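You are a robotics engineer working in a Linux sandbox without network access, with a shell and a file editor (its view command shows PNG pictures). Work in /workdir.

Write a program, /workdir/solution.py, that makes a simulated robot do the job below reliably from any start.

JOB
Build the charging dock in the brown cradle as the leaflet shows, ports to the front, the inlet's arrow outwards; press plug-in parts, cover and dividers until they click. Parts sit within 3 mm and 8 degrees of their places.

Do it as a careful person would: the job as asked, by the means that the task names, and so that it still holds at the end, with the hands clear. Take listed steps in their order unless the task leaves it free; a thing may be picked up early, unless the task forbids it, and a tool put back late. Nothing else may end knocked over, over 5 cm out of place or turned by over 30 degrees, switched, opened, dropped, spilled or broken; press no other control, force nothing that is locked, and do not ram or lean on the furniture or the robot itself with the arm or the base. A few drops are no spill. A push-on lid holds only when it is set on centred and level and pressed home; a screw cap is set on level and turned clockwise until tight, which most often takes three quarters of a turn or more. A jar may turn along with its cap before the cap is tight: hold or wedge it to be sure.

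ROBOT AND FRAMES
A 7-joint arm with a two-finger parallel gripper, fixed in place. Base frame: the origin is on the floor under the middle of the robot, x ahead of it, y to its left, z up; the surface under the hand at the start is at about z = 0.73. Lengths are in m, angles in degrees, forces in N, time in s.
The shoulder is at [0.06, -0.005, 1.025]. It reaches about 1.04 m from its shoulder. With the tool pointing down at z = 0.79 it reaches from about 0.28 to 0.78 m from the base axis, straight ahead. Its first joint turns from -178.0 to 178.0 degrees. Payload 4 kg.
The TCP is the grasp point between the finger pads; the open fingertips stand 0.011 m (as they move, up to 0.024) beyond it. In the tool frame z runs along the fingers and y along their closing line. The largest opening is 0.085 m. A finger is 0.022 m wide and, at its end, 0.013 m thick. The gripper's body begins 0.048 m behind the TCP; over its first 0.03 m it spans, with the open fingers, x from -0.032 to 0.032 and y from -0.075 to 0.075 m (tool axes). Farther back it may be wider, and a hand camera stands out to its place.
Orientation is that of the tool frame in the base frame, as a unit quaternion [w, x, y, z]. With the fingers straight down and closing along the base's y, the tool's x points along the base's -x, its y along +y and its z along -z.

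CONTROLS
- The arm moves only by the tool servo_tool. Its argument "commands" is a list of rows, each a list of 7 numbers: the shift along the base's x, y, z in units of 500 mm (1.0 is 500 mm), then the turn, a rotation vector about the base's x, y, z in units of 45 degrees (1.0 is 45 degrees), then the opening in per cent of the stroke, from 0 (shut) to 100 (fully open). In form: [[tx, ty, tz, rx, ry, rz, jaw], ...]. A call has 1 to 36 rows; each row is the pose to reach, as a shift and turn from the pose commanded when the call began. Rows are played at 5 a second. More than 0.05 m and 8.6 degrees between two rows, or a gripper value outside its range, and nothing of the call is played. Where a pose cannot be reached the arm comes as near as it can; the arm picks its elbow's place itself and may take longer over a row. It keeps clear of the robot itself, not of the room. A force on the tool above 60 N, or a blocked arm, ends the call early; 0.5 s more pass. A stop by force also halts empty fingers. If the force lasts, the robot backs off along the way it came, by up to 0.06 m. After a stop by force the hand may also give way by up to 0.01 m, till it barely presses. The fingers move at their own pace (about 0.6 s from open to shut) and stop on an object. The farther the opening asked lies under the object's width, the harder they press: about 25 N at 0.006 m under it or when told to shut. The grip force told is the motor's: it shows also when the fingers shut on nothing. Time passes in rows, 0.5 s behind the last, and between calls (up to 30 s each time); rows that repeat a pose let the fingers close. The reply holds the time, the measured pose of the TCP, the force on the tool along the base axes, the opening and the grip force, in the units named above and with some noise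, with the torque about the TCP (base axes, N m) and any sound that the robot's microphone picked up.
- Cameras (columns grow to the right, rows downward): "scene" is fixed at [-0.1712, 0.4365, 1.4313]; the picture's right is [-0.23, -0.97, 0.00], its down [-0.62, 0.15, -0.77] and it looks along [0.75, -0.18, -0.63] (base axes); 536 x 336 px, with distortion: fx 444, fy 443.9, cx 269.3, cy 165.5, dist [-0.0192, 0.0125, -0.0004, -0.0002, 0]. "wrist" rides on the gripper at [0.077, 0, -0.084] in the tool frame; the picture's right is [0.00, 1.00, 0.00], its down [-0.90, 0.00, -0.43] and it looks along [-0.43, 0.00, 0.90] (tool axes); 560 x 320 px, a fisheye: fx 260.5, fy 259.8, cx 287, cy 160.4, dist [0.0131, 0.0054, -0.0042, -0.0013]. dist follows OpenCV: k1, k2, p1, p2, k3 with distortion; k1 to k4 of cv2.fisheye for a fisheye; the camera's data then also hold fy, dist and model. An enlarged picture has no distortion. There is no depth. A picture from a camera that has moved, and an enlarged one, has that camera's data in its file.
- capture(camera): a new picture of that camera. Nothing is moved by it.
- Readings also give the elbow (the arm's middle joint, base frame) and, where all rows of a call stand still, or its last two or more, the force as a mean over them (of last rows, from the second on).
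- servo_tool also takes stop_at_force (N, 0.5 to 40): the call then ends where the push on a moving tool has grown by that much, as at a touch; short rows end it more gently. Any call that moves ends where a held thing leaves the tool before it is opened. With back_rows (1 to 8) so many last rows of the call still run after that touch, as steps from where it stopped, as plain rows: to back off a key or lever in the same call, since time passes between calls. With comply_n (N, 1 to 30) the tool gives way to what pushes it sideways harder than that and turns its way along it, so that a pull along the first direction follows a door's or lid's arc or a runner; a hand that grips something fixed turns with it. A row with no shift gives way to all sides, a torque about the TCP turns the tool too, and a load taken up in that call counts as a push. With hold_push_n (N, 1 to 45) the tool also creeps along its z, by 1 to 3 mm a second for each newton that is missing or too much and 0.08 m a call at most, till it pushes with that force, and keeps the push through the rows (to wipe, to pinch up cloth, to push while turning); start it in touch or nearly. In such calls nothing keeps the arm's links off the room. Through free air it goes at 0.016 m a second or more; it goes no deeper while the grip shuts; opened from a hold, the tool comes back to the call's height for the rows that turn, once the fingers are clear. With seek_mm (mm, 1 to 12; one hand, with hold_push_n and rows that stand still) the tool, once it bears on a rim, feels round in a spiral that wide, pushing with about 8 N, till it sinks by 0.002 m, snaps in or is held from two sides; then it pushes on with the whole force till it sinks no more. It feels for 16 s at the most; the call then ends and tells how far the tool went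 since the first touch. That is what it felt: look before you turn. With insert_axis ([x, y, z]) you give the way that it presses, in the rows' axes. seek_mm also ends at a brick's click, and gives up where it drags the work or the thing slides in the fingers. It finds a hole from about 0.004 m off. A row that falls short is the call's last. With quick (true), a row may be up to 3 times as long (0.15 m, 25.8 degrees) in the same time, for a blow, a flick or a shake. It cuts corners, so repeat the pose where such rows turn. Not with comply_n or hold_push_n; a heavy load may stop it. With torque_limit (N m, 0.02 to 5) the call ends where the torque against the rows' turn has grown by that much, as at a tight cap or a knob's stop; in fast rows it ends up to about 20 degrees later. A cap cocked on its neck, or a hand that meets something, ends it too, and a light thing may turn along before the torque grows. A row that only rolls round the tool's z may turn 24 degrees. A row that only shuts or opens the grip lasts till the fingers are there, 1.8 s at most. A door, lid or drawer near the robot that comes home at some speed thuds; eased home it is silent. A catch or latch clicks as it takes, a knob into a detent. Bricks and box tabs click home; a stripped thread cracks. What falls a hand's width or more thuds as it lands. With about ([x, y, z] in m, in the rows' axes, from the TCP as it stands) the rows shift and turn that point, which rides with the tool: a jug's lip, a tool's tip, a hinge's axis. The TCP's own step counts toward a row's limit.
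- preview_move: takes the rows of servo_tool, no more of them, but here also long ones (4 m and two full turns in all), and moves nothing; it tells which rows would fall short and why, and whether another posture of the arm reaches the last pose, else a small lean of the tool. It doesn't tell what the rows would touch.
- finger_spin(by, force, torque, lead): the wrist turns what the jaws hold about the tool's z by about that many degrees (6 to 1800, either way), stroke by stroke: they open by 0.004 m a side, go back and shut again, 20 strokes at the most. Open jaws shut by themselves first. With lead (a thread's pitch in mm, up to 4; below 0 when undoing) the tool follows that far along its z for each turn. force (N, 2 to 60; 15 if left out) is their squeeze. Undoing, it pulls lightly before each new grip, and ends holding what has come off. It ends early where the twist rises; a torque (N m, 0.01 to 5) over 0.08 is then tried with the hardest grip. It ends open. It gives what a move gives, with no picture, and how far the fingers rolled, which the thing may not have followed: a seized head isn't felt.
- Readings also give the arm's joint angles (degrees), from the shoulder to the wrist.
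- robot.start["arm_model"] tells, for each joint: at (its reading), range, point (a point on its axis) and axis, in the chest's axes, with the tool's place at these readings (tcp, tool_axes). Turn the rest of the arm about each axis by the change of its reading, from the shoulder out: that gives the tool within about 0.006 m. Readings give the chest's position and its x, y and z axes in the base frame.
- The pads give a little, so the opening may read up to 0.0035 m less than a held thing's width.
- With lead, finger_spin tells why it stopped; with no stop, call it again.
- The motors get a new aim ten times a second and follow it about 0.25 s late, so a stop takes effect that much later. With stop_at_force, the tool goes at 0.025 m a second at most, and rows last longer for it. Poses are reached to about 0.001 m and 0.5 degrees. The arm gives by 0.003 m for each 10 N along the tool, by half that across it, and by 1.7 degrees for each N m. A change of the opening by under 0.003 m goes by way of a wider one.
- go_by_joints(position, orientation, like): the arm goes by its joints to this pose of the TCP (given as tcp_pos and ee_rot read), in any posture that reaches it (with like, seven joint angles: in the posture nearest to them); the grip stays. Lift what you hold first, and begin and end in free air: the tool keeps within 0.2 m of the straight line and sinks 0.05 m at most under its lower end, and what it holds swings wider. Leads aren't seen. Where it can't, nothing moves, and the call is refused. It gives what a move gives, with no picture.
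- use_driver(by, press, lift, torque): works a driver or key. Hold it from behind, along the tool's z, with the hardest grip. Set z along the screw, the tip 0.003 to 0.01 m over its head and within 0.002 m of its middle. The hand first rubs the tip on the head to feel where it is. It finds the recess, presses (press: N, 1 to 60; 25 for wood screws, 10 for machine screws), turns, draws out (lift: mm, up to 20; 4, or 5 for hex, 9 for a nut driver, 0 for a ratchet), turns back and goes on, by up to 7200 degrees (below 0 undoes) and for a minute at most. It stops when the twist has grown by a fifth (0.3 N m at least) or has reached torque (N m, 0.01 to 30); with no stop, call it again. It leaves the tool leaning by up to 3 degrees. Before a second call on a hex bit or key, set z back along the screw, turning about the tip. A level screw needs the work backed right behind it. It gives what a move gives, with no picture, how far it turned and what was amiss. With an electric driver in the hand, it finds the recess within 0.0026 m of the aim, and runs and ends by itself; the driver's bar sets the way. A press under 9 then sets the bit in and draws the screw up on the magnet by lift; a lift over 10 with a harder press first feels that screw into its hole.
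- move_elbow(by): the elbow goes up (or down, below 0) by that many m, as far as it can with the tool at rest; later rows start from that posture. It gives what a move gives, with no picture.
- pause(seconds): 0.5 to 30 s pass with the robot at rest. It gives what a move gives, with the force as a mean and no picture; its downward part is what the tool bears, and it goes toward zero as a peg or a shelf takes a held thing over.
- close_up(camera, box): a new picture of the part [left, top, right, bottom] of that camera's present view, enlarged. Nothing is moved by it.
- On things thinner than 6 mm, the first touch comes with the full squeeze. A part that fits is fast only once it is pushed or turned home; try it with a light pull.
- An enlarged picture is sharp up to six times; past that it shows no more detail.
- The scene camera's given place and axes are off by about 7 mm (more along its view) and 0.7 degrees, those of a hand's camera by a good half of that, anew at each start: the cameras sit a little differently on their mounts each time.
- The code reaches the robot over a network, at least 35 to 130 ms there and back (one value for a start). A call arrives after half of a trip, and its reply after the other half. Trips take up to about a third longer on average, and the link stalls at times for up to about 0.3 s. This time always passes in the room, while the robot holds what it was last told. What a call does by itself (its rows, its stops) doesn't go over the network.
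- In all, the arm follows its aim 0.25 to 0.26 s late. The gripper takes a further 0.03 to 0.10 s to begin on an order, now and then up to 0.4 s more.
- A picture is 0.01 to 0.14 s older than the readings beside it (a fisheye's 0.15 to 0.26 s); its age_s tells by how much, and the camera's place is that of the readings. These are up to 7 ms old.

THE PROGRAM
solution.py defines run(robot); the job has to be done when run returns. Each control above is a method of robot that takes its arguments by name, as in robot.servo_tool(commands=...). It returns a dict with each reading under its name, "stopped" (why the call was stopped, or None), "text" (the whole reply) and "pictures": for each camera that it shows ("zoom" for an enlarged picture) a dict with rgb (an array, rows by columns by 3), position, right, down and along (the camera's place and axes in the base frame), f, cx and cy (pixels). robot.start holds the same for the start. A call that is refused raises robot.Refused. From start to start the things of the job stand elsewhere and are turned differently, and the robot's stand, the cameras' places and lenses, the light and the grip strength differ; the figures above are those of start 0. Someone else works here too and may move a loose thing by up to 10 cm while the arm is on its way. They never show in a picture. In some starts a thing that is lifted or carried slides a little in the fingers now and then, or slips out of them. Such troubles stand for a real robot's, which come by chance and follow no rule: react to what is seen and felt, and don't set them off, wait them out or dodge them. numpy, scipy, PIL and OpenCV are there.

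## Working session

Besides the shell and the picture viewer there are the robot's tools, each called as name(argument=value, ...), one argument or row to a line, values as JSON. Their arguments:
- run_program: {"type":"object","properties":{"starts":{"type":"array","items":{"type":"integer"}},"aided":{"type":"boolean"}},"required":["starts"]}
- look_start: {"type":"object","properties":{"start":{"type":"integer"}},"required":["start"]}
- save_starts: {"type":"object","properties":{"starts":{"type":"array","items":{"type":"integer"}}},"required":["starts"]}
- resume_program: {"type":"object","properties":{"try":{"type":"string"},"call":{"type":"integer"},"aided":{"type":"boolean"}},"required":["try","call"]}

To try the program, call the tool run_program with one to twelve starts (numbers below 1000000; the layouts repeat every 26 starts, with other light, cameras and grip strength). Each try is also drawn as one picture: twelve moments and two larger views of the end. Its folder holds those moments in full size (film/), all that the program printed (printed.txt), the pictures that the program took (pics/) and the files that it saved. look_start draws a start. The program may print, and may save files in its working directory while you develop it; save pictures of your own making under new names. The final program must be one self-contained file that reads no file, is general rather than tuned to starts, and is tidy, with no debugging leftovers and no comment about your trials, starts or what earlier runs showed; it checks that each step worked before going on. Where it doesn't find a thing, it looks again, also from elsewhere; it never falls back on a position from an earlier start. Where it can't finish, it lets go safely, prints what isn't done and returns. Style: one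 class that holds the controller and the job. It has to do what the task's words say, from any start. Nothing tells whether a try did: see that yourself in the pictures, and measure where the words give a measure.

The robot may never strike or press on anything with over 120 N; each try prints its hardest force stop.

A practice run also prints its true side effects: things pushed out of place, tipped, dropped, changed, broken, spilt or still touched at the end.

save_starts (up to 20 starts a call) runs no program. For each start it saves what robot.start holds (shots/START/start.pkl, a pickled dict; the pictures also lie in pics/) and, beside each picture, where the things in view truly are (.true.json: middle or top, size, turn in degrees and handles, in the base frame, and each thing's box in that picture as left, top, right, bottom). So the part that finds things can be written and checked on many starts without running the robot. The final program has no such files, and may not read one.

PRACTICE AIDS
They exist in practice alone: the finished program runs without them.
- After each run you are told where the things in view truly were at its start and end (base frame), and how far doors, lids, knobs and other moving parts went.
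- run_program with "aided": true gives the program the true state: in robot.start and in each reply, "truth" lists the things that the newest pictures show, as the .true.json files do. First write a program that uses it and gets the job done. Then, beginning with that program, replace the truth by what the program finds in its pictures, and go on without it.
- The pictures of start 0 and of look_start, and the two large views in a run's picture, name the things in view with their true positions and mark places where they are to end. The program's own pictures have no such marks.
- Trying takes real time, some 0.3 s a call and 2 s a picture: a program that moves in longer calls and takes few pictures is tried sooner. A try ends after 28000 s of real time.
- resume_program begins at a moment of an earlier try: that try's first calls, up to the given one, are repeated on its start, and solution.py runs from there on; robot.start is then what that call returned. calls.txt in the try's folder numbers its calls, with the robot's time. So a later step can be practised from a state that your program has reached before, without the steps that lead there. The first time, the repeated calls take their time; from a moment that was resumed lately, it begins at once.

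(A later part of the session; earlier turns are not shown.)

```bash
cd /workdir && cat src/70_handle* && wc -l src/*
```

```text
    # ------------------------------------------------------------ handling

    def confirm(self, thing, views):
        """Looks at a thing from over it, sharpens its pose and returns whether it is still there."""
        shape, screens = thing.shape, self.obstacles(thing)[1:]
        self.settle()
        view = self.snap(apply(thing.pose, shape.middle), 60 + shape.size.max())
        score, T = best_fit(shape, [thing.pose], [view], screens, (1, 1, 0.5, 1, 1, 3))
        trace('hover', thing.kind, 'verdict %.2f' % score, 'change', differ(thing.pose, T, at=shape.middle), 'view', view.number)
        if score < 0.45 or np.linalg.norm(apply(T, shape.middle) - apply(thing.pose, shape.middle)) > 2:
            return False
        T = fit(shape, thing.pose, views + [view], screens, (1.2, 0.7))
        if angle_between(T, levelled(shape, T)) < 2.5:
            T = fit(shape, levelled(shape, T), views + [view], screens, (0.7,), (levelled(shape, T), np.eye(3), (2, 2, 2, 0.1, 0.1, 3)))
        thing.pose = T
        return True

    def let_go(self, opening):
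        """Opens the fingers and draws them away."""
        self.set_opening(opening)
        self.held = None
        self.move(drawn_back(self.aim), 40)
        self.rise(18)

    def pick(self, thing, move, views):
        """Grips a thing as planned and lifts it."""
        opening = move.width + 2 * move.margins[0]
        self.set_opening(opening)
        self.travel(hovering(thing.pose @ move.grip), [thing.pose @ move.grip])
        if not self.confirm(thing, views):
            raise Trouble(f'the {thing.kind} has moved')
        goal, grazing = thing.pose @ move.grip, lies_flat(thing.kind, thing.pose)
        self.move(drawn_back(goal), 50)
        self.feel(shifted(goal, (0, 0, grazing)), 5, 20)
        if length(self.tool[:3, 3] - goal[:3, 3]) > 2 + grazing:
            self.let_go(opening)
            raise Trouble(f'the fingers met something at the {thing.kind}')
        if grazing:
            if not self.feel(shifted(goal, (0, 0, -6)), 2.5, 8):
                goal[2, 3] = self.tool[2, 3] + 0.4 - goal[2, 2] * (tip_of(move.width) - tip_of(opening))
            self.move(goal, 20)
        self.set_opening(0)
        self.settle()
        trace('gripped', thing.kind, 'width %.1f for %.1f' % (self.width, move.width), 'off', differ(goal, self.tool))
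        least = thing.shape.size.min() if move.rough else move.width
        most = max(move.width, thing.shape.size[1] * (thing.kind == 'case'))
        if not least - min(3, least / 2) < self.width < most + 1.5:
            self.let_go(opening)
            raise Trouble(f'the fingers did not close well on the {thing.kind}')
        thing.in_hand = shifted(inverse(move.grip), (inverse(self.tool) @ goal)[:3, 3] * (1, 0, 1))
        self.held, thing.width = thing, self.width
        if not self.rise(18, 25, stop_at_force=12) and self.holds():
            self.let_go(opening)
            raise Trouble(f'the {thing.kind} is stuck')
        self.rise(27)
        self.check_hold(thing)

    def holds(self):
        """Whether the held thing is still between the fingers; notes where it is, or where it fell."""
        thing = self.held
        thing.pose = self.tool @ thing.in_hand
        if self.width > 0.5 * min(thing.width, thing.shape.size.min()):
            return True
        print(f'The {thing.kind} has slipped out.')
        thing.last = shifted(thing.pose, (0, 0, self.bench[2, 3] + 30 - apply(thing.pose, thing.shape.middle)[2]))
        self.held, thing.pose, thing.searches = None, None, 3
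        return False

    def check_hold(self, thing):
        if not self.held or not self.holds():
            raise Trouble(f'the {thing.kind} is no longer in the hand')

    def refit(self, host, view):
        """Brings the pose of a thing that takes a part up to date."""
        screens = np.vstack([self.obstacles(host)[1:], placed(self.held.shape.boxes, view.tool @ self.held.in_hand)])
        play = 4 if host.kind == 'tray' else 1.5
        T = fit(host.shape, host.pose, [view], screens, (play, play / 2, 0.7, 0.7), (host.pose, np.eye(3), (play / 2, play / 2, 0.02, 0.01, 0.01, 0.4)))
        trace('refit', host.kind, differ(host.pose, T), '%.2f' % support(host.shape, T, [view], screens))
        if host.kind == 'tray' and support(host.shape, T, [view], screens) < 0.3:
            self.find_tray(self.survey())
            raise Trouble('the tray was not where it had been')
        host.pose = T
        view.items = [(host.kind, T), (self.held.kind, self.held.pose)]  #dev
        trace('slide', true_slide(self.held.kind, self.held.pose, view.tool), 'view', view.number)

    def insert(self, goal, seat, clicks):
        """Lowers the held thing into its seat, feeling for the way in; returns whether it is home, with one click more if due."""
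        bottom = 1.0 if seat.clicks else -9

        def height():
            return self.tool[2, 3] - goal[2, 3]

        def home():
            return self.clicks > clicks if seat.clicks else height() < seat.depth / 2

        def press(force):
            if self.feel(shifted(self.aim, (0, 0, -height() - 4 - 0.35 * force)), force, 8):
                self.move(shifted(self.aim, (0, 0, self.tool[2, 3] - self.aim[2, 3])), 20)

        def wriggle(force, reach):
            self.play(np.zeros(3), np.zeros(3), [0] * 3, hold_push_n=force, seek_mm=reach, insert_axis=[0, 0, -1])

        def short_by(low, high):
            return not home() and low < height() < high and self.held and self.holds()

        if self.feel(shifted(goal, (0, 0, seat.depth + 4)), 4, 25):
            press(4)
        if short_by(-9, seat.depth - 0.5):
            press(10 if seat.clicks else 7)
        if short_by(seat.depth - 1.5, seat.depth + 8):
            wriggle(8, 3)
        for force in (16, 24) if seat.clicks else (7,):
            if short_by(bottom, seat.depth - 0.5):
                press(force)
        if short_by(bottom, seat.depth + 8):
            wriggle(16 if seat.clicks else 8, 4)
        if home() and not seat.clicks and height() > 1.5:
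            press(6)
        return home()

    def stand(self, goal, seat):
        """Tries the held thing in a slot of the tray, lightly since the tray slides; returns whether it has gone in."""
        along = unit(np.cross(goal[:3, 1], (0, 0, 1)))
        offsets = sorted(itertools.product(np.arange(-6, 7) * 0.7, (0, -0.8, 0.8)), key=lambda o: abs(o[0]) + 3 * abs(o[1]))
        heights = {}

        def lower(offset):
            over = shifted(goal, offset[0] * along + offset[1] * np.cross(along, (0, 0, 1)))
            if heights:
                self.rise(seat.depth + 2.5, 30)
                self.move(shifted(over, (0, 0, self.aim[2, 3] - over[2, 3])), 30)
            elif not self.feel(shifted(over, (0, 0, seat.depth + 4)), 3, 25):
                return self.tool[2, 3] - goal[2, 3]
            self.feel(shifted(over, (0, 0, -10)), 3, 10)
            return self.tool[2, 3] - goal[2, 3]

        for offset in offsets[:23]:
            heights[offset] = lower(offset)
            best = min(heights, key=heights.get)
            if not self.holds():
                break
            if heights[best] < max(seat.depth - 1.5, max(heights.values()) - 0.6 * seat.depth):
                return best is offset or lower(best) < heights[best] + 1.5
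        return False

    def put(self, thing, move):
        """Sets the held thing down at its planned place, presses it home if it clicks there, and lets go."""
        place, seat, clicks = move.place, move.place.seat, self.clicks
        for attempt in range(3):
            goal = place.pose @ inverse(thing.in_hand)
            above = shifted(goal, (0, 0, 28 + (seat.depth if seat else 6)))
            if attempt:
                self.rise(above[2, 3] - self.aim[2, 3], 25)
            else:
                self.travel(above, [goal])
            self.settle()
            self.check_hold(thing)
            if not seat:
                self.goal = goal  #dev
                if self.feel(shifted(goal, (0, 0, 8)), 3, 25):
                    self.feel(shifted(goal, (0, 0, -10)), 3, 10)
                if self.tool[2, 3] - goal[2, 3] > 13 and len(self.unseen) < 2 and self.holds():
                    self.unseen = np.vstack([self.unseen, placed(box(thing.shape.middle, thing.shape.size + 60), place.pose)])
                    self.rise(55, 40)
                    raise Trouble(f'something lies where the {thing.kind} was to be put')
                break
            self.refit(place.host, self.snap(apply(thing.pose, thing.shape.middle) - (0, 0, 15), 130))
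            place.pose = place.host.pose @ place.local
            goal = place.pose @ inverse(thing.in_hand)
            self.goal = goal  #dev
            self.move(shifted(goal, (0, 0, self.aim[2, 3] - goal[2, 3])), 40)
            if self.stand(goal, seat) if seat.host == 'tray' else self.insert(goal, seat, clicks):
                break
        else:
            self.rise(40, 25)
            raise Trouble(f'the {thing.kind} would not go into the {seat.host}')
        self.goal = None  #dev
        trace('put', thing.kind, differ(place.pose, self.tool @ thing.in_hand))
        self.let_go(max(thing.width, move.width) + 2 * move.margins[1])
        thing.pose, thing.laid = place.pose, not seat

    def is_seated(self, thing):
        """Looks from over a thing, and in doubt from the sides, whether it sits where it should."""
        shape, screens, size = thing.shape, self.obstacles(thing)[1:], 60 + thing.shape.size.max()
        middle = apply(thing.pose, shape.middle)
        self.settle()
        views = [self.snap(middle, size)]
        while True:
            score, T = best_fit(shape, [thing.pose], views, screens, (1, 1, 0.05, 0.1, 0.1, 1.5))
            trace('after', thing.kind, differ(thing.pose, T), '%.2f %.2f lead %.2f' % (support(shape, T, views, screens), score, lead(thing.kind, T, views, screens)), 'view', views[-1].number)
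            views[-1].items = [(thing.kind, T)]  #dev
            near = np.linalg.norm(T[:3, 3] - thing.pose[:3, 3]) < 2.5 and angle_between(T, thing.pose) < 5
            right_way = lead(thing.kind, T, views, screens) > (0.08 if thing.kind == 'inlet' else -0.05)
            if near and score > 0.35 and support(shape, T, views, screens) > 0.5 and (right_way or thing.kind in EITHER_WAY):
                thing.pose = T if thing.kind in LARGE else thing.pose
                return True
            if len(views) == 3:
                return False
            views.append(self.look(apply(thing.pose, shape.hull), size, 200, 20, views, [thing]))

    def press_on(self, thing):
        """Presses on the top of a seated thing with the shut fingers, if they can get there."""
        options = np.array(list(itertools.product(range(0, 360, 30), (0, 15, 30))))
        tools = np.array([thing.pose @ pose((0, 0, thing.shape.size[2] + 1), pointing(*o)) @ flat(0, 0, -tip_of(0)) for o in options])
        room = room_for(tools, np.zeros(len(tools)), 0, self.obstacles(thing))
        costs = np.maximum(strain_of(self.arm, tools), strain_of(self.arm, flat(0, 0, 40) @ tools)) + options[:, 1] / 10
        costs += np.where(room > 0.3, 3 / np.maximum(room, 0.3), np.inf) + 5 * np.abs(np.sin(np.radians(options[:, 0]))) * (thing.kind in PLATES)
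        trace('press on', thing.kind, '%.1f' % costs.min(), options[costs.argmin()])
        if np.isfinite(costs.min()):
            goal = tools[costs.argmin()]
            self.set_opening(0)
            self.travel(shifted(goal, (0, 0, 40)), [goal])
            self.feel(shifted(goal, (0, 0, 8)), 4, 25)
            self.feel(shifted(goal, (0, 0, -10)), 16 if thing.kind in BLADED else 8, 8)
            self.move(shifted(goal, (0, 0, 40)), 40)

    def clicks_missing(self):
        return sum(thing.seat.clicks for thing in self.things if thing.seat) - self.clicks

    def secure(self, last):
        """Presses on the seated parts, from the last one outwards, till all have clicked."""
        inside = self.one('cover').seat and 'board'
        parts = [thing for thing in self.things if thing.seat and thing.seat.clicks and thing.seat.host != inside]
        for thing in sorted(parts, key=lambda part: length(part.pose[:3, 3] - last.pose[:3, 3])):
            if self.clicks_missing() > 0:
                self.persist(self.press_on, thing, tries=1)
        if self.opening == 0:
            self.set_opening(STROKE / 2)

    def shift(self, thing, move, views):
        """Carries out a move; after a trouble with it, the same grip is shunned."""
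        trace('plan', thing.kind, '>', move.place.seat and move.place.seat.host, 'rough' * move.rough, 'cost %.1f' % move.cost, 'w %.1f' % move.width, 'margins', np.array(move.margins),
              'tilts %.0f %.0f' % tuple(180 - tilt_of(T @ move.grip) for T in (thing.pose, move.place.pose)))
        thing.failed.append(move.grip)
        thing.laid = False
        self.pick(thing, move, views)
        self.put(thing, move)
        thing.failed.pop()

    def put_aside(self):
        """Sets down whatever is still in the hand."""
        self.settle()
        if self.held and self.holds():
            thing = self.held
            grip = [(inverse(thing.in_hand), thing.width, 0)]
            move = self.plan(thing, [], grip_set(grip)) or self.plan(thing, [], grip_set(grip, rough=True))
            if move is None:
                raise Trouble(f'there is no place to put the {thing.kind} down')
            self.put(thing, move)

    # ------------------------------------------------------------ the job

    def next_move(self, thing, goals):
        """A move towards the goals, or else one that brings the thing out to where it can be gripped well."""
        if lies_flat(thing.kind, thing.pose):
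            thing.pose = bedded(thing.shape, thing.pose, self.obstacles(thing))
        options = [thing.pose]
        if thing.kind == 'wall' and thing.pose[2, 2] < 0.7:
            options.append(flipped(thing.shape, thing.pose, 0))
        moves = []
        for T in options:
            thing.pose = T
            moves.append(self.plan(thing, goals, grips_of(thing.kind)))
        move, thing.pose = min(zip(moves, options), key=lambda found: found[0].cost if found[0] else np.inf)
        if thing.kind in LARGE and move is None and tilt_of(thing.pose) > 8:
            move = self.plan(thing, [], grabs_across(thing.shape))
        if thing.kind not in LARGE and (move is None or move.risk > 2.6 * REGRIP) and not thing.laid:
            move = self.plan(thing, [], grabs_of(thing.shape, thing.pose)) or move
        return move

    def rake(self, thing, start, end):
        """Pushes a thing over the table with the shut fingers."""
        trace('rake', thing.kind, start[:3, 3].round(), end[:3, 3].round(), start[:3, 2])
        self.set_opening(0)
        self.travel(shifted(end, (0, 0, 2 * RAKE_LIFT)), [start, end])
        if self.feel(shifted(start, (0, 0, RAKE_LIFT)), 4, 25) and self.feel(start, 4, 25):
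            self.feel(end, 8, 25)
            thing.pose = shifted(thing.pose, (self.tool[:3, 3] - start[:3, 3]) * (1, 1, 0))
            self.move(shifted(self.aim, 6 * unit(start[:3, 3] - end[:3, 3])), 25)
        self.rise(RAKE_LIFT)
        self.move(shifted(end, (0, 0, 2 * RAKE_LIFT)))
        self.set_opening(STROKE / 2)
        thing.laid, thing.rakes = False, thing.rakes + 1

    def make_room(self, thing):
        """Puts aside a close neighbour of a thing that cannot be gripped, or else rakes the thing out."""
        boxes = placed(thing.shape.boxes, thing.pose)
        others = [(gap(boxes, placed(t.shape.boxes, t.pose), 80), t) for t in self.loose() if t is not thing and t.pose is not None]
        stroke = self.plan_raking(thing)
        for distance, other in sorted(others, key=lambda found: found[0])[:3]:
            if distance < (25 if stroke and thing.kind not in LARGE else 80):
                views = self.locate(other)
                move = self.next_move(other, [])
                if move:
                    return self.shift(other, move, views)
        if not stroke:
            raise Trouble(f'there is no way to grip the {thing.kind}')
        return self.rake(thing, *stroke)

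    def bring(self, thing, step=None):
        """Brings a thing to a step's seat, regripping it on the way if need be; without a step, puts it aside."""
        for _ in range(6):
            views = self.locate(thing)
            goals = self.places_for([step], thing.kind, thing.kind in EITHER_WAY) if step else []
            if any(np.abs(apply(thing.pose, thing.shape.hull) - apply(g.pose, thing.shape.hull)).max() < 1.5 for g in goals):
                return
            move = self.next_move(thing, goals)
            if move is None:
                self.make_room(thing)
                continue
            self.shift(thing, move, views)
            if step is None or move.place.seat is step:
                return
        raise Trouble(f'the {thing.kind} could not be brought to its place')

    def fit_part(self, step):
        """Does one step of the leaflet."""
        self.put_aside()
        for thing in self.loose():
            if thing.searches:
                thing.searches -= 1
                self.locate(thing)
        shape = SHAPES[step.kind]
        room = placed(box(shape.middle + (0, 0, 20), shape.size + (10, 10, 40)), self.one(step.host).pose @ step.pose)
        for thing in self.loose():
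            if thing.kind != step.kind and thing.pose is not None and gap(placed(thing.shape.boxes, thing.pose), room) < 0:
                self.bring(thing)

        def trouble_with(thing):
            if thing.pose is None:
                return np.inf
            boxes = placed(thing.shape.boxes, thing.pose)
            return len(thing.failed) + tilt_of(thing.pose) / 90 - gap(boxes, self.obstacles(thing, self.one('tray'))[1:]) / 25 - 9 * (gap(boxes, room, 40) < 40)

        thing, missing = min(self.loose(step.kind), key=trouble_with), self.clicks_missing()
        self.bring(thing, step)
        if not self.is_seated(thing):
            raise Trouble(f'the {thing.kind} does not sit in its place')
        thing.seat, silent = step, step.clicks and self.clicks_missing() >= max(missing, 0)
        self.secure(thing)
        if silent and self.clicks_missing() > max(missing, 0):
            thing.seat = None
            self.bring(thing)
            raise Trouble(f'the {thing.kind} did not click')

    def persist(self, task, *arguments, tries):
        """Does a task, anew after each trouble while patience lasts; returns whether it was done."""
        began = self.reply['t']
        for _ in range(tries):
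            try:
                task(*arguments)
                return True
            except (Trouble, self.robot.Refused, ValueError) as trouble:
                print('Trouble:', trouble)
            if self.reply['t'] > began + PATIENCE:
                break
        return False

    def release(self):
        """Lowers the held thing where it is till it bears on something, and lets go."""
        self.feel(shifted(self.aim, (0, 0, self.bench[2, 3] - self.aim[2, 3])), 3, 25)
        self.let_go(self.width + 12)

    def retire(self):
        """Lets go and takes the hand away from the work."""
        if not self.persist(self.put_aside, tries=2) and self.held:
            self.release()
        self.travel(min((outlook(apply(self.bench, (0, -40, 0)), heading, 15, 340, 0) for heading in range(0, 360, 30)),
                        key=lambda T: strain_of(self.arm, T)[0] + angle_between(T, self.tool) / 90))

    def build(self):
        to_do = list(STEPS)
        if self.persist(self.find_workplace, tries=3):
            while to_do and self.persist(self.fit_part, to_do[0], tries=9):
                to_do.pop(0)
            self.persist(self.retire, tries=2)
        if to_do:
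            print('Not fitted: ' + ', '.join(step.kind for step in to_do))
        else:
            print('The dock is built' + (', but a part has not clicked home.' if self.clicks_missing() > 0 else '.'))


def run(robot):
    DockBuilder(robot).build()
   143 src/10_geom.py
   129 src/15_arm.py
    69 src/20_shapes.py
   151 src/25_models.py
   175 src/30_edges.py
   393 src/35_find.py
   144 src/40_grips.py
   554 src/60_job.py
   385 src/70_handle.py
  2143 total
```

```bash
cd /workdir && cat src/60_job*
```

```text
# ---------------------------------------------------------------- the controller and the job

REGRIP = 5.0
RAKE_LIFT = 30.0
PATIENCE = 1100.0


class Trouble(Exception):
    """A step did not go as planned; it may be tried anew."""


class OutOfSight(Trouble):
    """The hand's camera cannot be brought to see a place."""


class DockBuilder:
    """Finds the parts, plans a grip for each and builds the dock in the leaflet's order. Units: mm, degrees, N."""

    def __init__(self, robot):
        self.robot = robot
        model = robot.start['arm_model']
        shoulder = np.add(robot.start['chest position'], (*model['point'][0][:2], model['point'][1][2]))
        self.arm = Record(shoulder=1000 * shoulder, limits=np.array(model['range']))
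        self.lens = robot.start['pictures']['wrist']
        self.mount = CAMERA_ON_TOOL
        self.opening = STROKE
        self.bench = None
        self.things = [Record(kind=kind, shape=SHAPES[kind], pose=None, last=None, seat=None, searches=0, rakes=0, laid=False, failed=[])
                       for kind in [*BY_CRADLE, *(step.kind for step in STEPS)]]
        self.held = None
        self.unseen = NO_BOXES
        self.clicks = 0
        self.surveyed = []
        self.searched = []
        self.mirages = {}
        self.note(robot.start)
        self.aim = self.tool

    # ------------------------------------------------------------ moving

    def note(self, reply):
        """Takes in the readings of a reply."""
        w, x, y, z = reply['ee_rot']
        self.tool = pose(1000 * np.array(reply['tcp_pos']), Rotation.from_quat([x, y, z, w]).as_matrix())
        self.joints = np.array(reply['joint angles'], float)
        self.width = 1000 * reply['width']
        self.reply = self.listen(reply)
        return reply

    def listen(self, reply):
        """Keeps count of the parts that have snapped home and not popped out again."""
        sounds = reply.get('text', '').partition('heard:')[2].partition('\n')[0]
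        self.clicks += sounds.count('snap') - sounds.count('pop')
        return reply

    def play(self, shift, spin, shares, **options):
        """Plays rows that are shares of a shift and a turn, and keeps track of the commanded pose."""
        row = np.concatenate([np.divide(shift, 500), np.divide(spin, 45)])
        commands = [[*(share * row).tolist(), 100 * self.opening / STROKE] for share in shares]
        reply = self.note(self.robot.servo_tool(commands=commands, **options))
        gone = self.tool[:3, 3] - self.aim[:3, 3]
        share = gone @ shift / (np.dot(shift, shift) + 1e-9) if reply['stopped'] else 1
        self.aim = pose(self.aim[:3, 3] + share * np.array(shift), rotation(share * np.array(spin)) @ self.aim[:3, :3])
        astray = np.linalg.norm(self.aim[:3, 3] - self.tool[:3, 3]) > 2.5 + 0.4 * np.linalg.norm(reply['ft_force'])
        if astray or 'now the measured' in reply['text']:
            self.aim = self.tool
        return not reply['stopped']

    def move(self, goal, speed=60, **options):
        """Goes straight to a pose, easing in at the end; returns whether nothing stopped it."""
        shift, spin = goal[:3, 3] - self.aim[:3, 3], rotation_vector(goal[:3, :3] @ self.aim[:3, :3].T)
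        count = int(np.clip(np.ceil(max(np.linalg.norm(shift) / (0.2 * speed), np.linalg.norm(spin) / 5)), 1, 34))
        return self.play(shift, spin, [(i + 0.8) / count for i in range(count)] + [1], **options)

    def feel(self, goal, force, speed):
        """Goes straight towards a pose till the tool meets this force; returns whether it got there."""
        return self.move(goal, speed, stop_at_force=force)

    def rise(self, height, speed=60, **options):
        return self.move(shifted(self.aim, (0, 0, height)), speed, **options)

    def settle(self):
        self.note(self.robot.pause(seconds=0.5))

    def set_opening(self, opening):
        self.opening = float(np.clip(opening, 0, STROKE))
        self.play(np.zeros(3), np.zeros(3), [0])

    def obstacles(self, *but):
        """The boxes of the furniture and of all things that are not in the hand, leaving out some."""
        return np.vstack([placed(np.vstack([TABLE, FURNITURE]), self.bench), self.unseen, self.boxes_of_things(*but)])

    def boxes_of_things(self, *but):
        return np.vstack([NO_BOXES] + [placed(t.shape.boxes, t.pose) for t in self.things
                                       if t.pose is not None and not any(t is o for o in (self.held, *but))])

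    def load(self):
        """The boxes of the hand with what it holds, in the tool's frame."""
        boxes = hand_boxes(self.width)
        return boxes if self.held is None else np.vstack([boxes, placed(self.held.shape.boxes, self.held.in_hand)])

    def path(self, first, second, count):
        """So many stops, each a pose with its joint angles, on the way by the joints from one stop to another."""
        errors = [T[:3, 3] - tool_at(self.arm, q)[:3, 3] for T, q in (first, second)]
        return [(shifted(tool_at(self.arm, q), error), q)
                for error, q in zip(np.linspace(*errors, count), np.linspace(first[1], second[1], count))]

    def overhang(self, T):
        """How far a pose lies outside the part of the table where a falling part could be picked up again."""
        point, (low, high) = apply(inverse(self.bench), T[:3, 3])[:2], np.transpose(WORK_AREA)
        return max((low + 45 - point).max(), (point - high + 45).max(), 0)

    def route(self, goal, joints, over_table):
        """The stops of a clear way by the joints to a pose, a low one with a thing in the hand; None if there is none."""
        load, around = self.load(), self.obstacles()
        leeway = max(self.overhang(self.tool), self.overhang(goal)) + 10 if over_table else np.inf

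        def clear(first, second):
            sweep = np.abs(second[1] - first[1]).max()
            for T, _ in self.path(first, second, int(sweep / 3) + 4)[1:]:
                away = min(length(T[:3, 3] - end[:3, 3]) + 2 * angle_between(T, end) for end in (self.tool, goal))
                if self.overhang(T) > leeway or gap(placed(load, T), around, 45) < min(12 + sweep / 4, 40, away / 4):
                    return False
            return True

        def legs(first, second):
            stops = self.path(first, second, 13)
            points = np.array([T[:3, 3] for T, _ in stops])
            swing = length(points - np.linspace(points[0], points[-1], 13)).max()
            if swing < 150 and points[:, 2].min() > points[[0, -1], 2].min() - 25:
                return [second]
            return legs(first, stops[6]) + legs(stops[6], second)

        def stop(q):
            q = np.clip(q, self.arm.limits[:, 0] + 4, self.arm.limits[:, 1] - 4)
            return tool_at(self.arm, q), q

        def pairs_of(way):
            return list(itertools.pairwise([(self.tool, self.joints), *way, (goal, joints)]))

        def height_of(way):
            return max(T[2, 3] for pair in pairs_of(way) for T, _ in self.path(*pair, 5)) + 10 * len(way)

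        ends, E, ways = (self.joints, joints), np.eye(7), [[]]
        for by, joint in itertools.product((6, 12, 20, 30), (3, 5)):
            lifted = [q + by * (E[joint] * np.sign(q[joint]) - E[1]) for q in np.linspace(*ends, 11)]
            ways += [[stop(lifted[i]) for i in chosen] for chosen in ((5,), (1,), (9,), (0, 10))]
        for shoulder, elbow in ((40, 60), (30, 70), (30, 90), (15, 100), (0, 110)):
            ways.append([stop(np.array([q[0], shoulder, 0, elbow, *q[4:]])) for q in ends])
        for lift, count in itertools.product((10, 30, 55, 85, 120), (3, 4, 6)) if self.held else ():
            points = np.linspace(self.tool[:3, 3], goal[:3, 3], count) + (0, 0, lift)
            way = [stop(steered(self.arm, q, point)) for q, point in zip(np.linspace(*ends, count), points)]
            if all(q[3] > 12 for _, q in way) and np.isfinite(strain_of(self.arm, [T for T, _ in way])).all():
                ways += [way[1:-1], way]
        for pairs in map(pairs_of, sorted(ways, key=height_of) if self.held else ways):
            if all(clear(*pair) for pair in pairs):
                return [leg for pair in pairs for leg in legs(*pair)]
        return None

    def swing(self, goal, joints):
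        """Goes by the joints to a pose, or by rows along that way where this is refused; returns whether it got there."""
        x, y, z, w = Rotation.from_matrix(goal[:3, :3]).as_quat().tolist()
        try:
            self.note(self.robot.go_by_joints(position=(goal[:3, 3] / 1000).tolist(), orientation=[w, x, y, z], like=joints.tolist()))
            self.aim = self.tool if self.reply['stopped'] else pose(goal[:3, 3], self.tool[:3, :3])
        except self.robot.Refused:
            trace('refused', self.joints, joints.round(), goal[:3, 3].round())
            stops = self.path((self.tool, self.joints), (goal, joints), int(np.abs(joints - self.joints).max() / 25) + 2)
            for T in [T for T, _ in stops[1:-1]] + [goal]:
                if not self.move(T, 120) or length(T[:3, 3] - self.tool[:3, 3]) > 10:
                    break
        if self.reply['stopped']:
            stopped = self.reply['stopped']
            self.rise(15)
            raise Trouble('the arm was stopped on its way: ' + stopped)
        return length(goal[:3, 3] - self.tool[:3, 3]) < 5 and angle_between(goal, self.tool) < 3

    def travel(self, goal, then=()):
        """Goes to a pose through free air, in a posture that also suits the poses that follow it."""
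        q, strain = postures(self.arm, [goal, *then], 0)
        jumps = np.abs(np.diff(q, axis=0)).max(2).sum(0) if len(then) else 0
        cost = strain.max(0) + np.abs(q[0] - self.joints).max(1) / 150 + jumps / 60
        cost = np.where(np.isfinite(cost), cost, 100 + strain[0])
        choices = [q[0, i] for i in np.argsort(cost)[:4] if np.isfinite(cost[i])]
        for attempt in range(self.held is None, 3):
            higher = shifted(self.aim, (0, 0, 60))
            if attempt == 2 and choices and higher[2, 3] < TABLE_HEIGHT + 300 and np.isfinite(strain_of(self.arm, higher)):
                self.feel(higher, 10, 60)
            for joints in choices:
                legs = self.route(goal, joints, over_table=attempt == 0)
                if legs and all(self.swing(*leg) for leg in legs):
                    return
        raise Trouble('there is no clear way for the arm')

    # ------------------------------------------------------------ looking

    def snap(self, point, size):
        """An enlarged picture from the hand, of a field of about this size round a point."""
        local = apply(inverse(self.tool @ self.mount), point)
        distance, lens = np.linalg.norm(local), self.lens
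        middle = (lens['cx'], lens['cy']) + lens['f'] * np.arccos(local[2] / distance) * unit(local[:2])
        limit = np.array(lens['rgb'].shape[1::-1])
        half = np.clip(lens['f'] * np.arctan(size / 2 / distance), 40, limit.min() / 2)
        middle = np.clip(middle, half, limit - half)
        picture = self.robot.close_up(camera='wrist', box=[*map(float, middle - half), *map(float, middle + half)])
        picture = self.listen(picture)['pictures']['zoom']
        tool = pose(self.tool[:3, 3], camera_of(picture)[:3, :3] @ CAMERA_ON_TOOL[:3, :3].T)
        hand = grown(finger_boxes(self.width), 1.0 if self.held else 3.0)
        view = make_view(picture['rgb'], tool @ self.mount, picture['f'], picture['cx'], picture['cy'], distance,
                         placed(hand, inverse(self.mount)))
        view.tool = tool
        return view

    def look(self, points, size, distance, slant=20, unlike=(), but=(), room=20, across=None):
        """Goes to where the hand's camera has a clear view of some points, unlike other views, and takes a picture.

        across is a direction that the view should have, either way round.
        """
        points = np.reshape(points, (-1, 3))
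        middle, load, around = points.mean(0), self.load(), self.obstacles(*but)
        options = np.array(list(itertools.product(range(0, 360, 20), (3, 15, 27, 40, 52), (8, 20), (1, 1.3))))
        tools = np.array([outlook(middle, h, s, distance * far, up) for h, s, up, far in options])
        eyes = tools[:, :3, :3] @ CAMERA_ON_TOOL[:3, 3] + tools[:, :3, 3]
        q, strain = postures(self.arm, tools)
        cost = (strain + np.abs(q - self.joints).max(2) / 100).min(1)
        cost += np.abs(options[:, 1] - slant) / 15 + options[:, 2] / 20 + 4 * options[:, 3]
        if across is not None:
            cost += 15 * np.maximum(0.6 - np.abs(unit(eyes - middle) @ across), 0)
        for view in unlike:
            apart = np.degrees(np.arccos(np.clip(unit(eyes - middle) @ unit(view.camera[:3, 3] - middle), -1, 1)))
            turned = np.array([angle_between(T, view.tool) for T in tools])
            cost += np.maximum(40 - apart, 0) / 4 + np.maximum(80 - turned, 0) / (30 if size > 200 else 100)
        usable = []
        for i in np.argsort(cost):
            if np.isinf(cost[i]) or len(usable) > 2 and cost[i] > sorted(usable)[2][0]:
                break
            if gap(placed(load, tools[i]), self.obstacles(), room + 1) > room:
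                usable.append((cost[i] + 8 * hidden(points, eyes[i], around).mean(), i))
        for _, i in sorted(usable)[:3]:
            try:
                self.travel(tools[i])
                self.settle()
                return self.snap(middle, size)
            except Trouble as trouble:
                print('Looking from elsewhere:', trouble)
        raise OutOfSight('there is no place to look from')

    def find_bench(self):
        """The cradle's rough pose, from the fixed camera."""
        rows, columns = self.robot.start['pictures']['scene']['rgb'].shape[:2]
        picture = self.robot.close_up(camera='scene', box=[0, 0, columns, rows])['pictures']['zoom']
        views = [make_view(picture['rgb'], camera_of(picture), picture['f'], picture['cx'], picture['cy'], 1000)]
        seeds = peaks(views, 'brown', level_grid(np.eye(4), (-900, 1000), (-1000, 1000), TABLE_HEIGHT, 8), [12], 70)
        starts = [flat(x, y, TABLE_HEIGHT, yaw) for x, y, _ in seeds[:5] for yaw in range(0, 360, 20)]
        best = climb(BENCH, starts, views, (30, 15, 8, 4), 1) if starts else None
        return best[0] if starts and likeness(BENCH, best, views, 3)[0] > 0.85 else None

    def survey(self):
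        """Pictures of the whole work area, each part of it from two sides that differ from those of the last time."""
        middles = apply(self.bench, STATIONS) + (0, 0, 10)
        views = [[view] for view in self.surveyed] or [[] for _ in STATIONS]
        order = range(len(STATIONS))
        for i, slant in [(i, 10) for i in order] + [(i, 33) for i in order[::-1]]:
            views[i].append(self.look(middles[i], 280, 260, slant, views[i], room=40))
        self.surveyed = [Record(camera=v[-1].camera, tool=v[-1].tool) for v in views]
        return [view for pair in views for view in pair[-2:]]
< truncated lines 269-319 >
..."the hand's camera could not be calibrated")
        self.bench = cradle.pose
        guesses = nearby(leaflet.shape, self.bench @ BY_CRADLE['leaflet'], views)
        leaflet.pose = best_fit(leaflet.shape, guesses, views, NO_BOXES, LEVEL, (5, 3, 1.5))[1]
        if not self.take_stock(views):
            self.take_stock(self.survey())

    def find_tray(self, views):
        """Brings the tray's pose up to date, if these pictures show it."""
        tray = self.one('tray')
        near, screens = views_of(tray.shape, tray.pose, views), self.boxes_of_things(tray)
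        found = [best_fit(tray.shape, [tray.pose], near, screens, LEVEL, (4, 2, 1.2, 0.7))]
        if found[0][0] < 0.7:
            found += self.seek('tray', 1, views, level_grid(self.bench, *WORK_AREA, 0, 6), tray, *self.loose())
        trace('tray', *['%.2f %s' % (score, differ(tray.pose, T)) for score, T in found])
        score, T = max(found, key=lambda f: f[0])
        tray.pose = T if score > 0.5 else tray.pose

    def take_stock(self, views, area=None):
        """Checks the loose things against pictures of the work area or a part of it, and looks there for the missing ones.

        Returns whether all of these were made out well.
        """
        everywhere, tray, scores = area is None, self.one('tray'), [1]
        area, self.unseen = level_grid(self.bench, *WORK_AREA, 0, 3) if everywhere else area, NO_BOXES
        if plumb(area[::8, ::8].reshape(-1, 3), placed(tray.shape.boxes, tray.pose)).sum() > 12:
            self.find_tray(views)
        for thing in self.loose():
            if thing.pose is not None and (everywhere or within(area, apply(thing.pose, thing.shape.middle))):
                near = views_of(thing.shape, thing.pose, views)
                if len(near) > 1:
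                    score, thing.last = best_fit(thing.shape, [thing.pose], near, self.boxes_of_things(thing), STANDING)
                    thing.pose = thing.last if score > 0.66 else None
        for kind in COUNTS:
            missing = [thing for thing in self.loose(kind) if thing.pose is None]
            guesses = [thing.last for thing in missing if thing.last is not None]
            for score, T in self.seek(kind, len(missing), views, area, guesses=guesses) if missing else ():
                trace('found', kind, '%.2f' % score, apply(inverse(self.bench) @ T, SHAPES[kind].middle).round(), T[2, :3])
                if score > 0.47:
                    apart = [999 if thing.last is None else length((thing.last - T)[:3, 3]) for thing in missing]
                    missing.pop(int(np.argmin(apart))).pose = T
                    scores.append(score)
            scores += [0] * len(missing)
        return min(scores) > 0.6

    def search_near(self, thing):
        """Takes stock within a hand's length of where a thing was last."""
        x, y, _ = apply(inverse(self.bench) @ thing.last, thing.shape.middle)
        point, views = apply(self.bench, (*np.clip((x, y), *np.transpose(WORK_AREA) + [[60], [-60]]), 0)), []
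        for slant in (10, 30, 30):
            views.append(self.look(point + (0, 0, 15), 330, 280, slant, views + self.searched, room=40))
        self.searched = [Record(camera=view.camera, tool=view.tool) for view in views[1:2]]
        reach = 130 + thing.shape.size.max() / 2
        self.take_stock(views, level_grid(flat(*point), *[(-reach, reach)] * 2, 0, 3))

    def locate(self, thing):
        """Makes sure of a loose thing's pose, searching farther and farther if it is gone; returns close pictures of it."""
        views = thing.pose is not None and self.inspect(thing)
        for wide in (False, True):
            if views:
                break
            if thing.pose is not None:
                print(f'The {thing.kind} is not where it was; looking round.')
                thing.pose, thing.last, thing.laid = None, thing.pose, False
            if wide:
                self.take_stock(self.survey())
            elif thing.last is not None:
                self.search_near(thing)
            views = thing.pose is not None and self.inspect(thing)
        if not views:
            thing.pose, thing.last = None, thing.last if thing.pose is None else thing.pose
            raise Trouble(f'the {thing.kind} was not found')
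        thing.searches = 0
        return views

    def inspect(self, thing):
        """Looks closely at a loose thing till its pose is sure; returns the pictures, or None if it is not there."""
        shape, views = thing.shape, []
        size, distance = (1.25 * shape.size[0], 240) if thing.kind in LARGE else (60 + shape.size.max(), 180)
        sided = thing.kind not in EITHER_WAY
        for slant in (15, 38, 38, 27):
            points = apply(thing.pose, shape.middle + 0.45 * shape.size * SIGNS)
            across = thing.pose[:3, TELLING_AXES[thing.kind]] if views and thing.kind in TELLING_AXES else None
            try:
                views.append(self.look(points, size, distance, slant, views, [thing], across=across))
            except OutOfSight:
                break
            if len(views) < 2:
                continue
            area = level_grid(flat(*points.mean(0)[:2], self.bench[2, 3]), *[(-size / 3, size / 3)] * 2, 0, 2)
            screens = self.obstacles(thing)[1:]
            found = self.seek(thing.kind, 1, views, area, thing, guesses=[thing.pose])
            score, T = max(found + [best_fit(shape, [thing.pose], views, screens, odds=lambda T: 0.97)], key=lambda f: f[0])
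            if score < 0.3 + 0.2 * (len(views) > 2):
                trace('inspect', thing.kind, '%.2f' % score)
                break
            if score > 0.5:
                thing.pose, sure = T, not sided or lead(thing.kind, T, views, screens) > 0.05
                trace('inspect', thing.kind, '%.2f lead %.2f' % (score, lead(thing.kind, T, views, screens)))
                if score > (0.69, 0.64, 0.55)[len(views) - 2] and (sure or len(views) == 4 and thing.kind not in LARGE):
                    return views
        self.mirages.setdefault(thing.kind, []).append(apply(thing.pose, shape.middle))
        return None

    # ------------------------------------------------------------ planning

    def places_for(self, seats, kind, turned):
        """The seats of a kind that are free, as places; with turned, each of them either way round."""
        places = []
        for seat, yaw in itertools.product([s for s in seats if s.kind == kind], (0, 180) if turned else (0,)):
            host = self.one(seat.host)
            places.append(Record(host=host, seat=seat, local=seat.pose @ flat(0, 0, 0, yaw), steady=True))
            places[-1].pose = host.pose @ places[-1].local
        return places

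    def free_stands(self, thing):
        """Slots of the tray in which a thing can be stood, the roomiest first."""
        places, others = self.places_for(STANDS, thing.kind, True), self.boxes_of_things(thing, self.one('tray'))
        room = [gap(placed(thing.shape.boxes, p.pose), others, 22) for p in places]
        return [places[i] for i in np.argsort(np.negative(room), kind='stable') if room[i] > 8][:8]

    def attitudes(self, thing, as_it_is):
        """The ways up in which a thing may be let go on the table, each with whether it will stay so."""
        R = thing.pose[:3, :3]
        steady = FACES_DOWN[3:5] if thing.kind in PLATES else FACES_DOWN[thing.kind in BLADED:]
        steady = np.unique([max(steady, key=lambda U: U[2] @ R[2])] + steady[:thing.kind not in LARGE + PLATES], axis=0)
        unsteady = [R] * as_it_is + ([pointing(0, 0) @ thing.in_hand[:3, :3]] if as_it_is and thing is self.held else [])
        if thing.kind in LARGE and as_it_is:
            hinge, lean = unit(np.cross(R[:, 2], (0, 0, 1))), tilt_of(thing.pose)
            unsteady = [rotation(max(lean - left, 0) * hinge) @ R for left in (0, 20, 38)]
        if thing.kind in PLATES and abs(R[2, 0]) < 0.8:
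            hinge, lean = unit(np.cross(R[:, 0], (0, 0, 1))), np.degrees(np.arcsin(R[2, 0]))
            unsteady = unsteady[1:] + [rotation((35 * side - lean) * hinge) @ R for side in SIDES]
        return [(U, True) for U in steady if not as_it_is] + [(U, False) for U in unsteady]

    def free_spots(self, thing, as_it_is):
        """Batch after batch of places on the bare table where a thing can be laid, as it is or else on a steady face."""
        shape, others = thing.shape, self.obstacles(thing)[1:]
        grid = level_grid(self.bench, (-335, 320), (-205, 150), 0, 10).reshape(-1, 3)
        for radius, first_yaw in ((540, 0), (660, 22), (600, 11), (450, 34)):
            awkward, places = np.abs(length((grid - self.arm.shoulder)[:, :2]) - radius) / 60, []
            awkward += np.maximum(-150 - apply(inverse(self.bench), grid)[:, 1], 0) / 30
            fresh = np.ones(len(grid), bool)
            for (R, steady), yaw in itertools.product(self.attitudes(thing, as_it_is), range(first_yaw, 360, 45)):
                T = flat(0, 0, 0, yaw) @ resting(shape, R)
                room = gaps(placed(box(shape.middle, shape.size), T) + np.pad(grid, ((0, 0), (0, 12))), others, 50)
                best = np.argmax(room / 6 - awkward)
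                if room[best] > 10:
                    places.append(Record(host=None, seat=None, pose=shifted(T, grid[best]), steady=steady))
                    fresh &= length(grid - grid[best]) > 60
            grid = grid[fresh] if fresh.any() else grid
            yield places

    def is_wedged(self, thing):
        """Whether a part's blade is caught in the tray away from its slots, so that it has to swivel in the grip to come out."""
        tray = self.one('tray')
        return (thing.kind in BLADED and thing is not self.held and thing.pose[2, 2] > 0.9
                and gap(placed(thing.shape.boxes, thing.pose), placed(tray.shape.boxes, tray.pose)) < -2
                and all(length((place.pose - thing.pose)[:2, 3]) > 7 for place in self.places_for(STANDS, thing.kind, False)))

    def plan(self, thing, goals, grips):
        """The first move on the best way of bringing a thing to one of some places; without any, of putting it aside."""
        around = self.obstacles(thing)
        weakness = grips.weakness + sum(4 * (np.abs(grips.tools - T)[:, :3] / (0.3, 0.3, 0.3, 6) < 1).all((1, 2)) for T in thing.failed)

        def rate(place, among=True):
            place.costs, place.margins, place.joints = grip_costs(self.arm, grips, place.pose, around, among)
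            if place.seat and place.seat.clicks:
                place.costs += 6 * (1 + (place.pose @ grips.tools)[:, 2, 2])
            return place

        def best_move(start, places):
            moves = [Record(cost=np.inf)]
            for place in places:
                costs = start.costs + weakness + np.abs(place.joints - start.joints).max(1) / 150 + place.costs + place.rest
                i = costs.argmin()
                moves.append(Record(cost=costs[i], place=place, grip=grips.tools[i], width=grips.widths[i], rough=grips.rough,
                                    margins=(start.margins[i], place.margins[i]), risk=(start.costs + weakness)[i]))
            return min(moves, key=lambda move: move.cost)

        start = Record(pose=thing.pose, seat=None, costs=np.zeros(1), margins=np.zeros(1), joints=self.joints)
        if thing is not self.held and np.isinf(rate(start).costs).all():
            return None
        start.costs = start.costs + 20 * self.is_wedged(thing) * (np.abs(grips.tools[:, 0, 1]) < 0.9)
        for goal in goals:
            rate(goal).rest = 4 * REGRIP * (np.abs(grips.tools[:, 0, 2]) > 0.3) * (thing.kind in PLATES)
        places, move = list(goals), best_move(start, goals)
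        batches = itertools.chain([[] if grips.rough else self.free_stands(thing)], self.free_spots(thing, grips.rough))
        for enough in (2, 3.7, 6, 8, 12):
            if move.cost < enough * REGRIP:
                break
            onward = [place for place in places if place.steady]
            for place in next(batches):
                rate(place, True if goals and place.steady else np.isfinite(start.costs))
                if goals and place.steady:
                    place.rest = REGRIP + best_move(place, onward).cost
                else:
                    place.rest = REGRIP * (10 if goals else 3 if not place.steady else 1 + (abs(place.pose[2, 2]) < 0.9))
                places.append(place)
            move = best_move(start, places)
        return move if np.isfinite(move.cost) else None

    def plan_raking(self, thing):
        """The hand's first and last pose for raking a thing to where it has more room and can be gripped; each time anew."""
        own, around, strokes = placed(thing.shape.boxes, thing.pose), self.obstacles(thing), []
        chance, up = np.random.default_rng(thing.rakes), np.array([0, 0, RAKE_LIFT])
        grip_sets = [grips_of(thing.kind)] + ([] if thing.kind in LARGE else [grabs_of(thing.shape, thing.pose)])

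        def awkwardness(T):
            for grips in grip_sets:
                some = chance.random(len(grips.tools)) < (0.15 if grips.rough else 0.3)
                cost = grip_costs(self.arm, grips, T, around, some)[0].min() + REGRIP * grips.rough
                if cost < 16:
                    return cost
            return 16

        for heading in range(0, 360, 15):
            way = turn(2, heading)[:, 0]
            stops = [shifted(thing.pose, distance * way + (0, 0, 2)) for distance in range(0, 101, 10)]
            rooms = np.array([gap(placed(thing.shape.boxes, T), around[1:], 40) for T in stops])
            far = np.array([abs(length((T[:3, 3] - self.arm.shoulder)[:2]) - 540) / 40 + self.overhang(T) / 10 for T in stops])
            merits = np.where(np.minimum.accumulate(rooms) < min(rooms[0], 2) - 0.5, -np.inf, rooms / 6 - far)
            for i in {3 + merits[3:].argmax(), np.isfinite(merits).sum() - 1} if np.isfinite(merits[3]) else ():
                strokes.append((merits[i] - awkwardness(stops[i]) / 2 + chance.uniform(0, thing.rakes), 10 * i * way))
        for _, stroke in sorted(strokes, key=lambda found: -found[0]):
            tools, costs = rake_starts(thing.shape, thing.pose, unit(stroke), chance)
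            for shift in (0 * up, up / 3, up, stroke / 2, stroke, stroke + 2 * up):
                costs += strain_of(self.arm, pose(shift) @ tools) / 6
                best = np.argsort(costs)[:min(4000, np.isfinite(costs).sum())]
                tools, costs = tools[best], costs[best]
                room = room_for(pose(shift) @ tools, 0 * costs, 0, around if shift[:2].any() else np.vstack([around, own]))
                costs += np.where(room > 1, 3 / np.maximum(room, 1), np.inf)
            costs[room_for(pose(10 * unit(stroke)) @ tools, 0 * costs, 0, own) > -1.5] = np.inf
            if np.isfinite(costs).any():
                return tools[costs.argmin()], shifted(tools[costs.argmin()], stroke)
        return None
```

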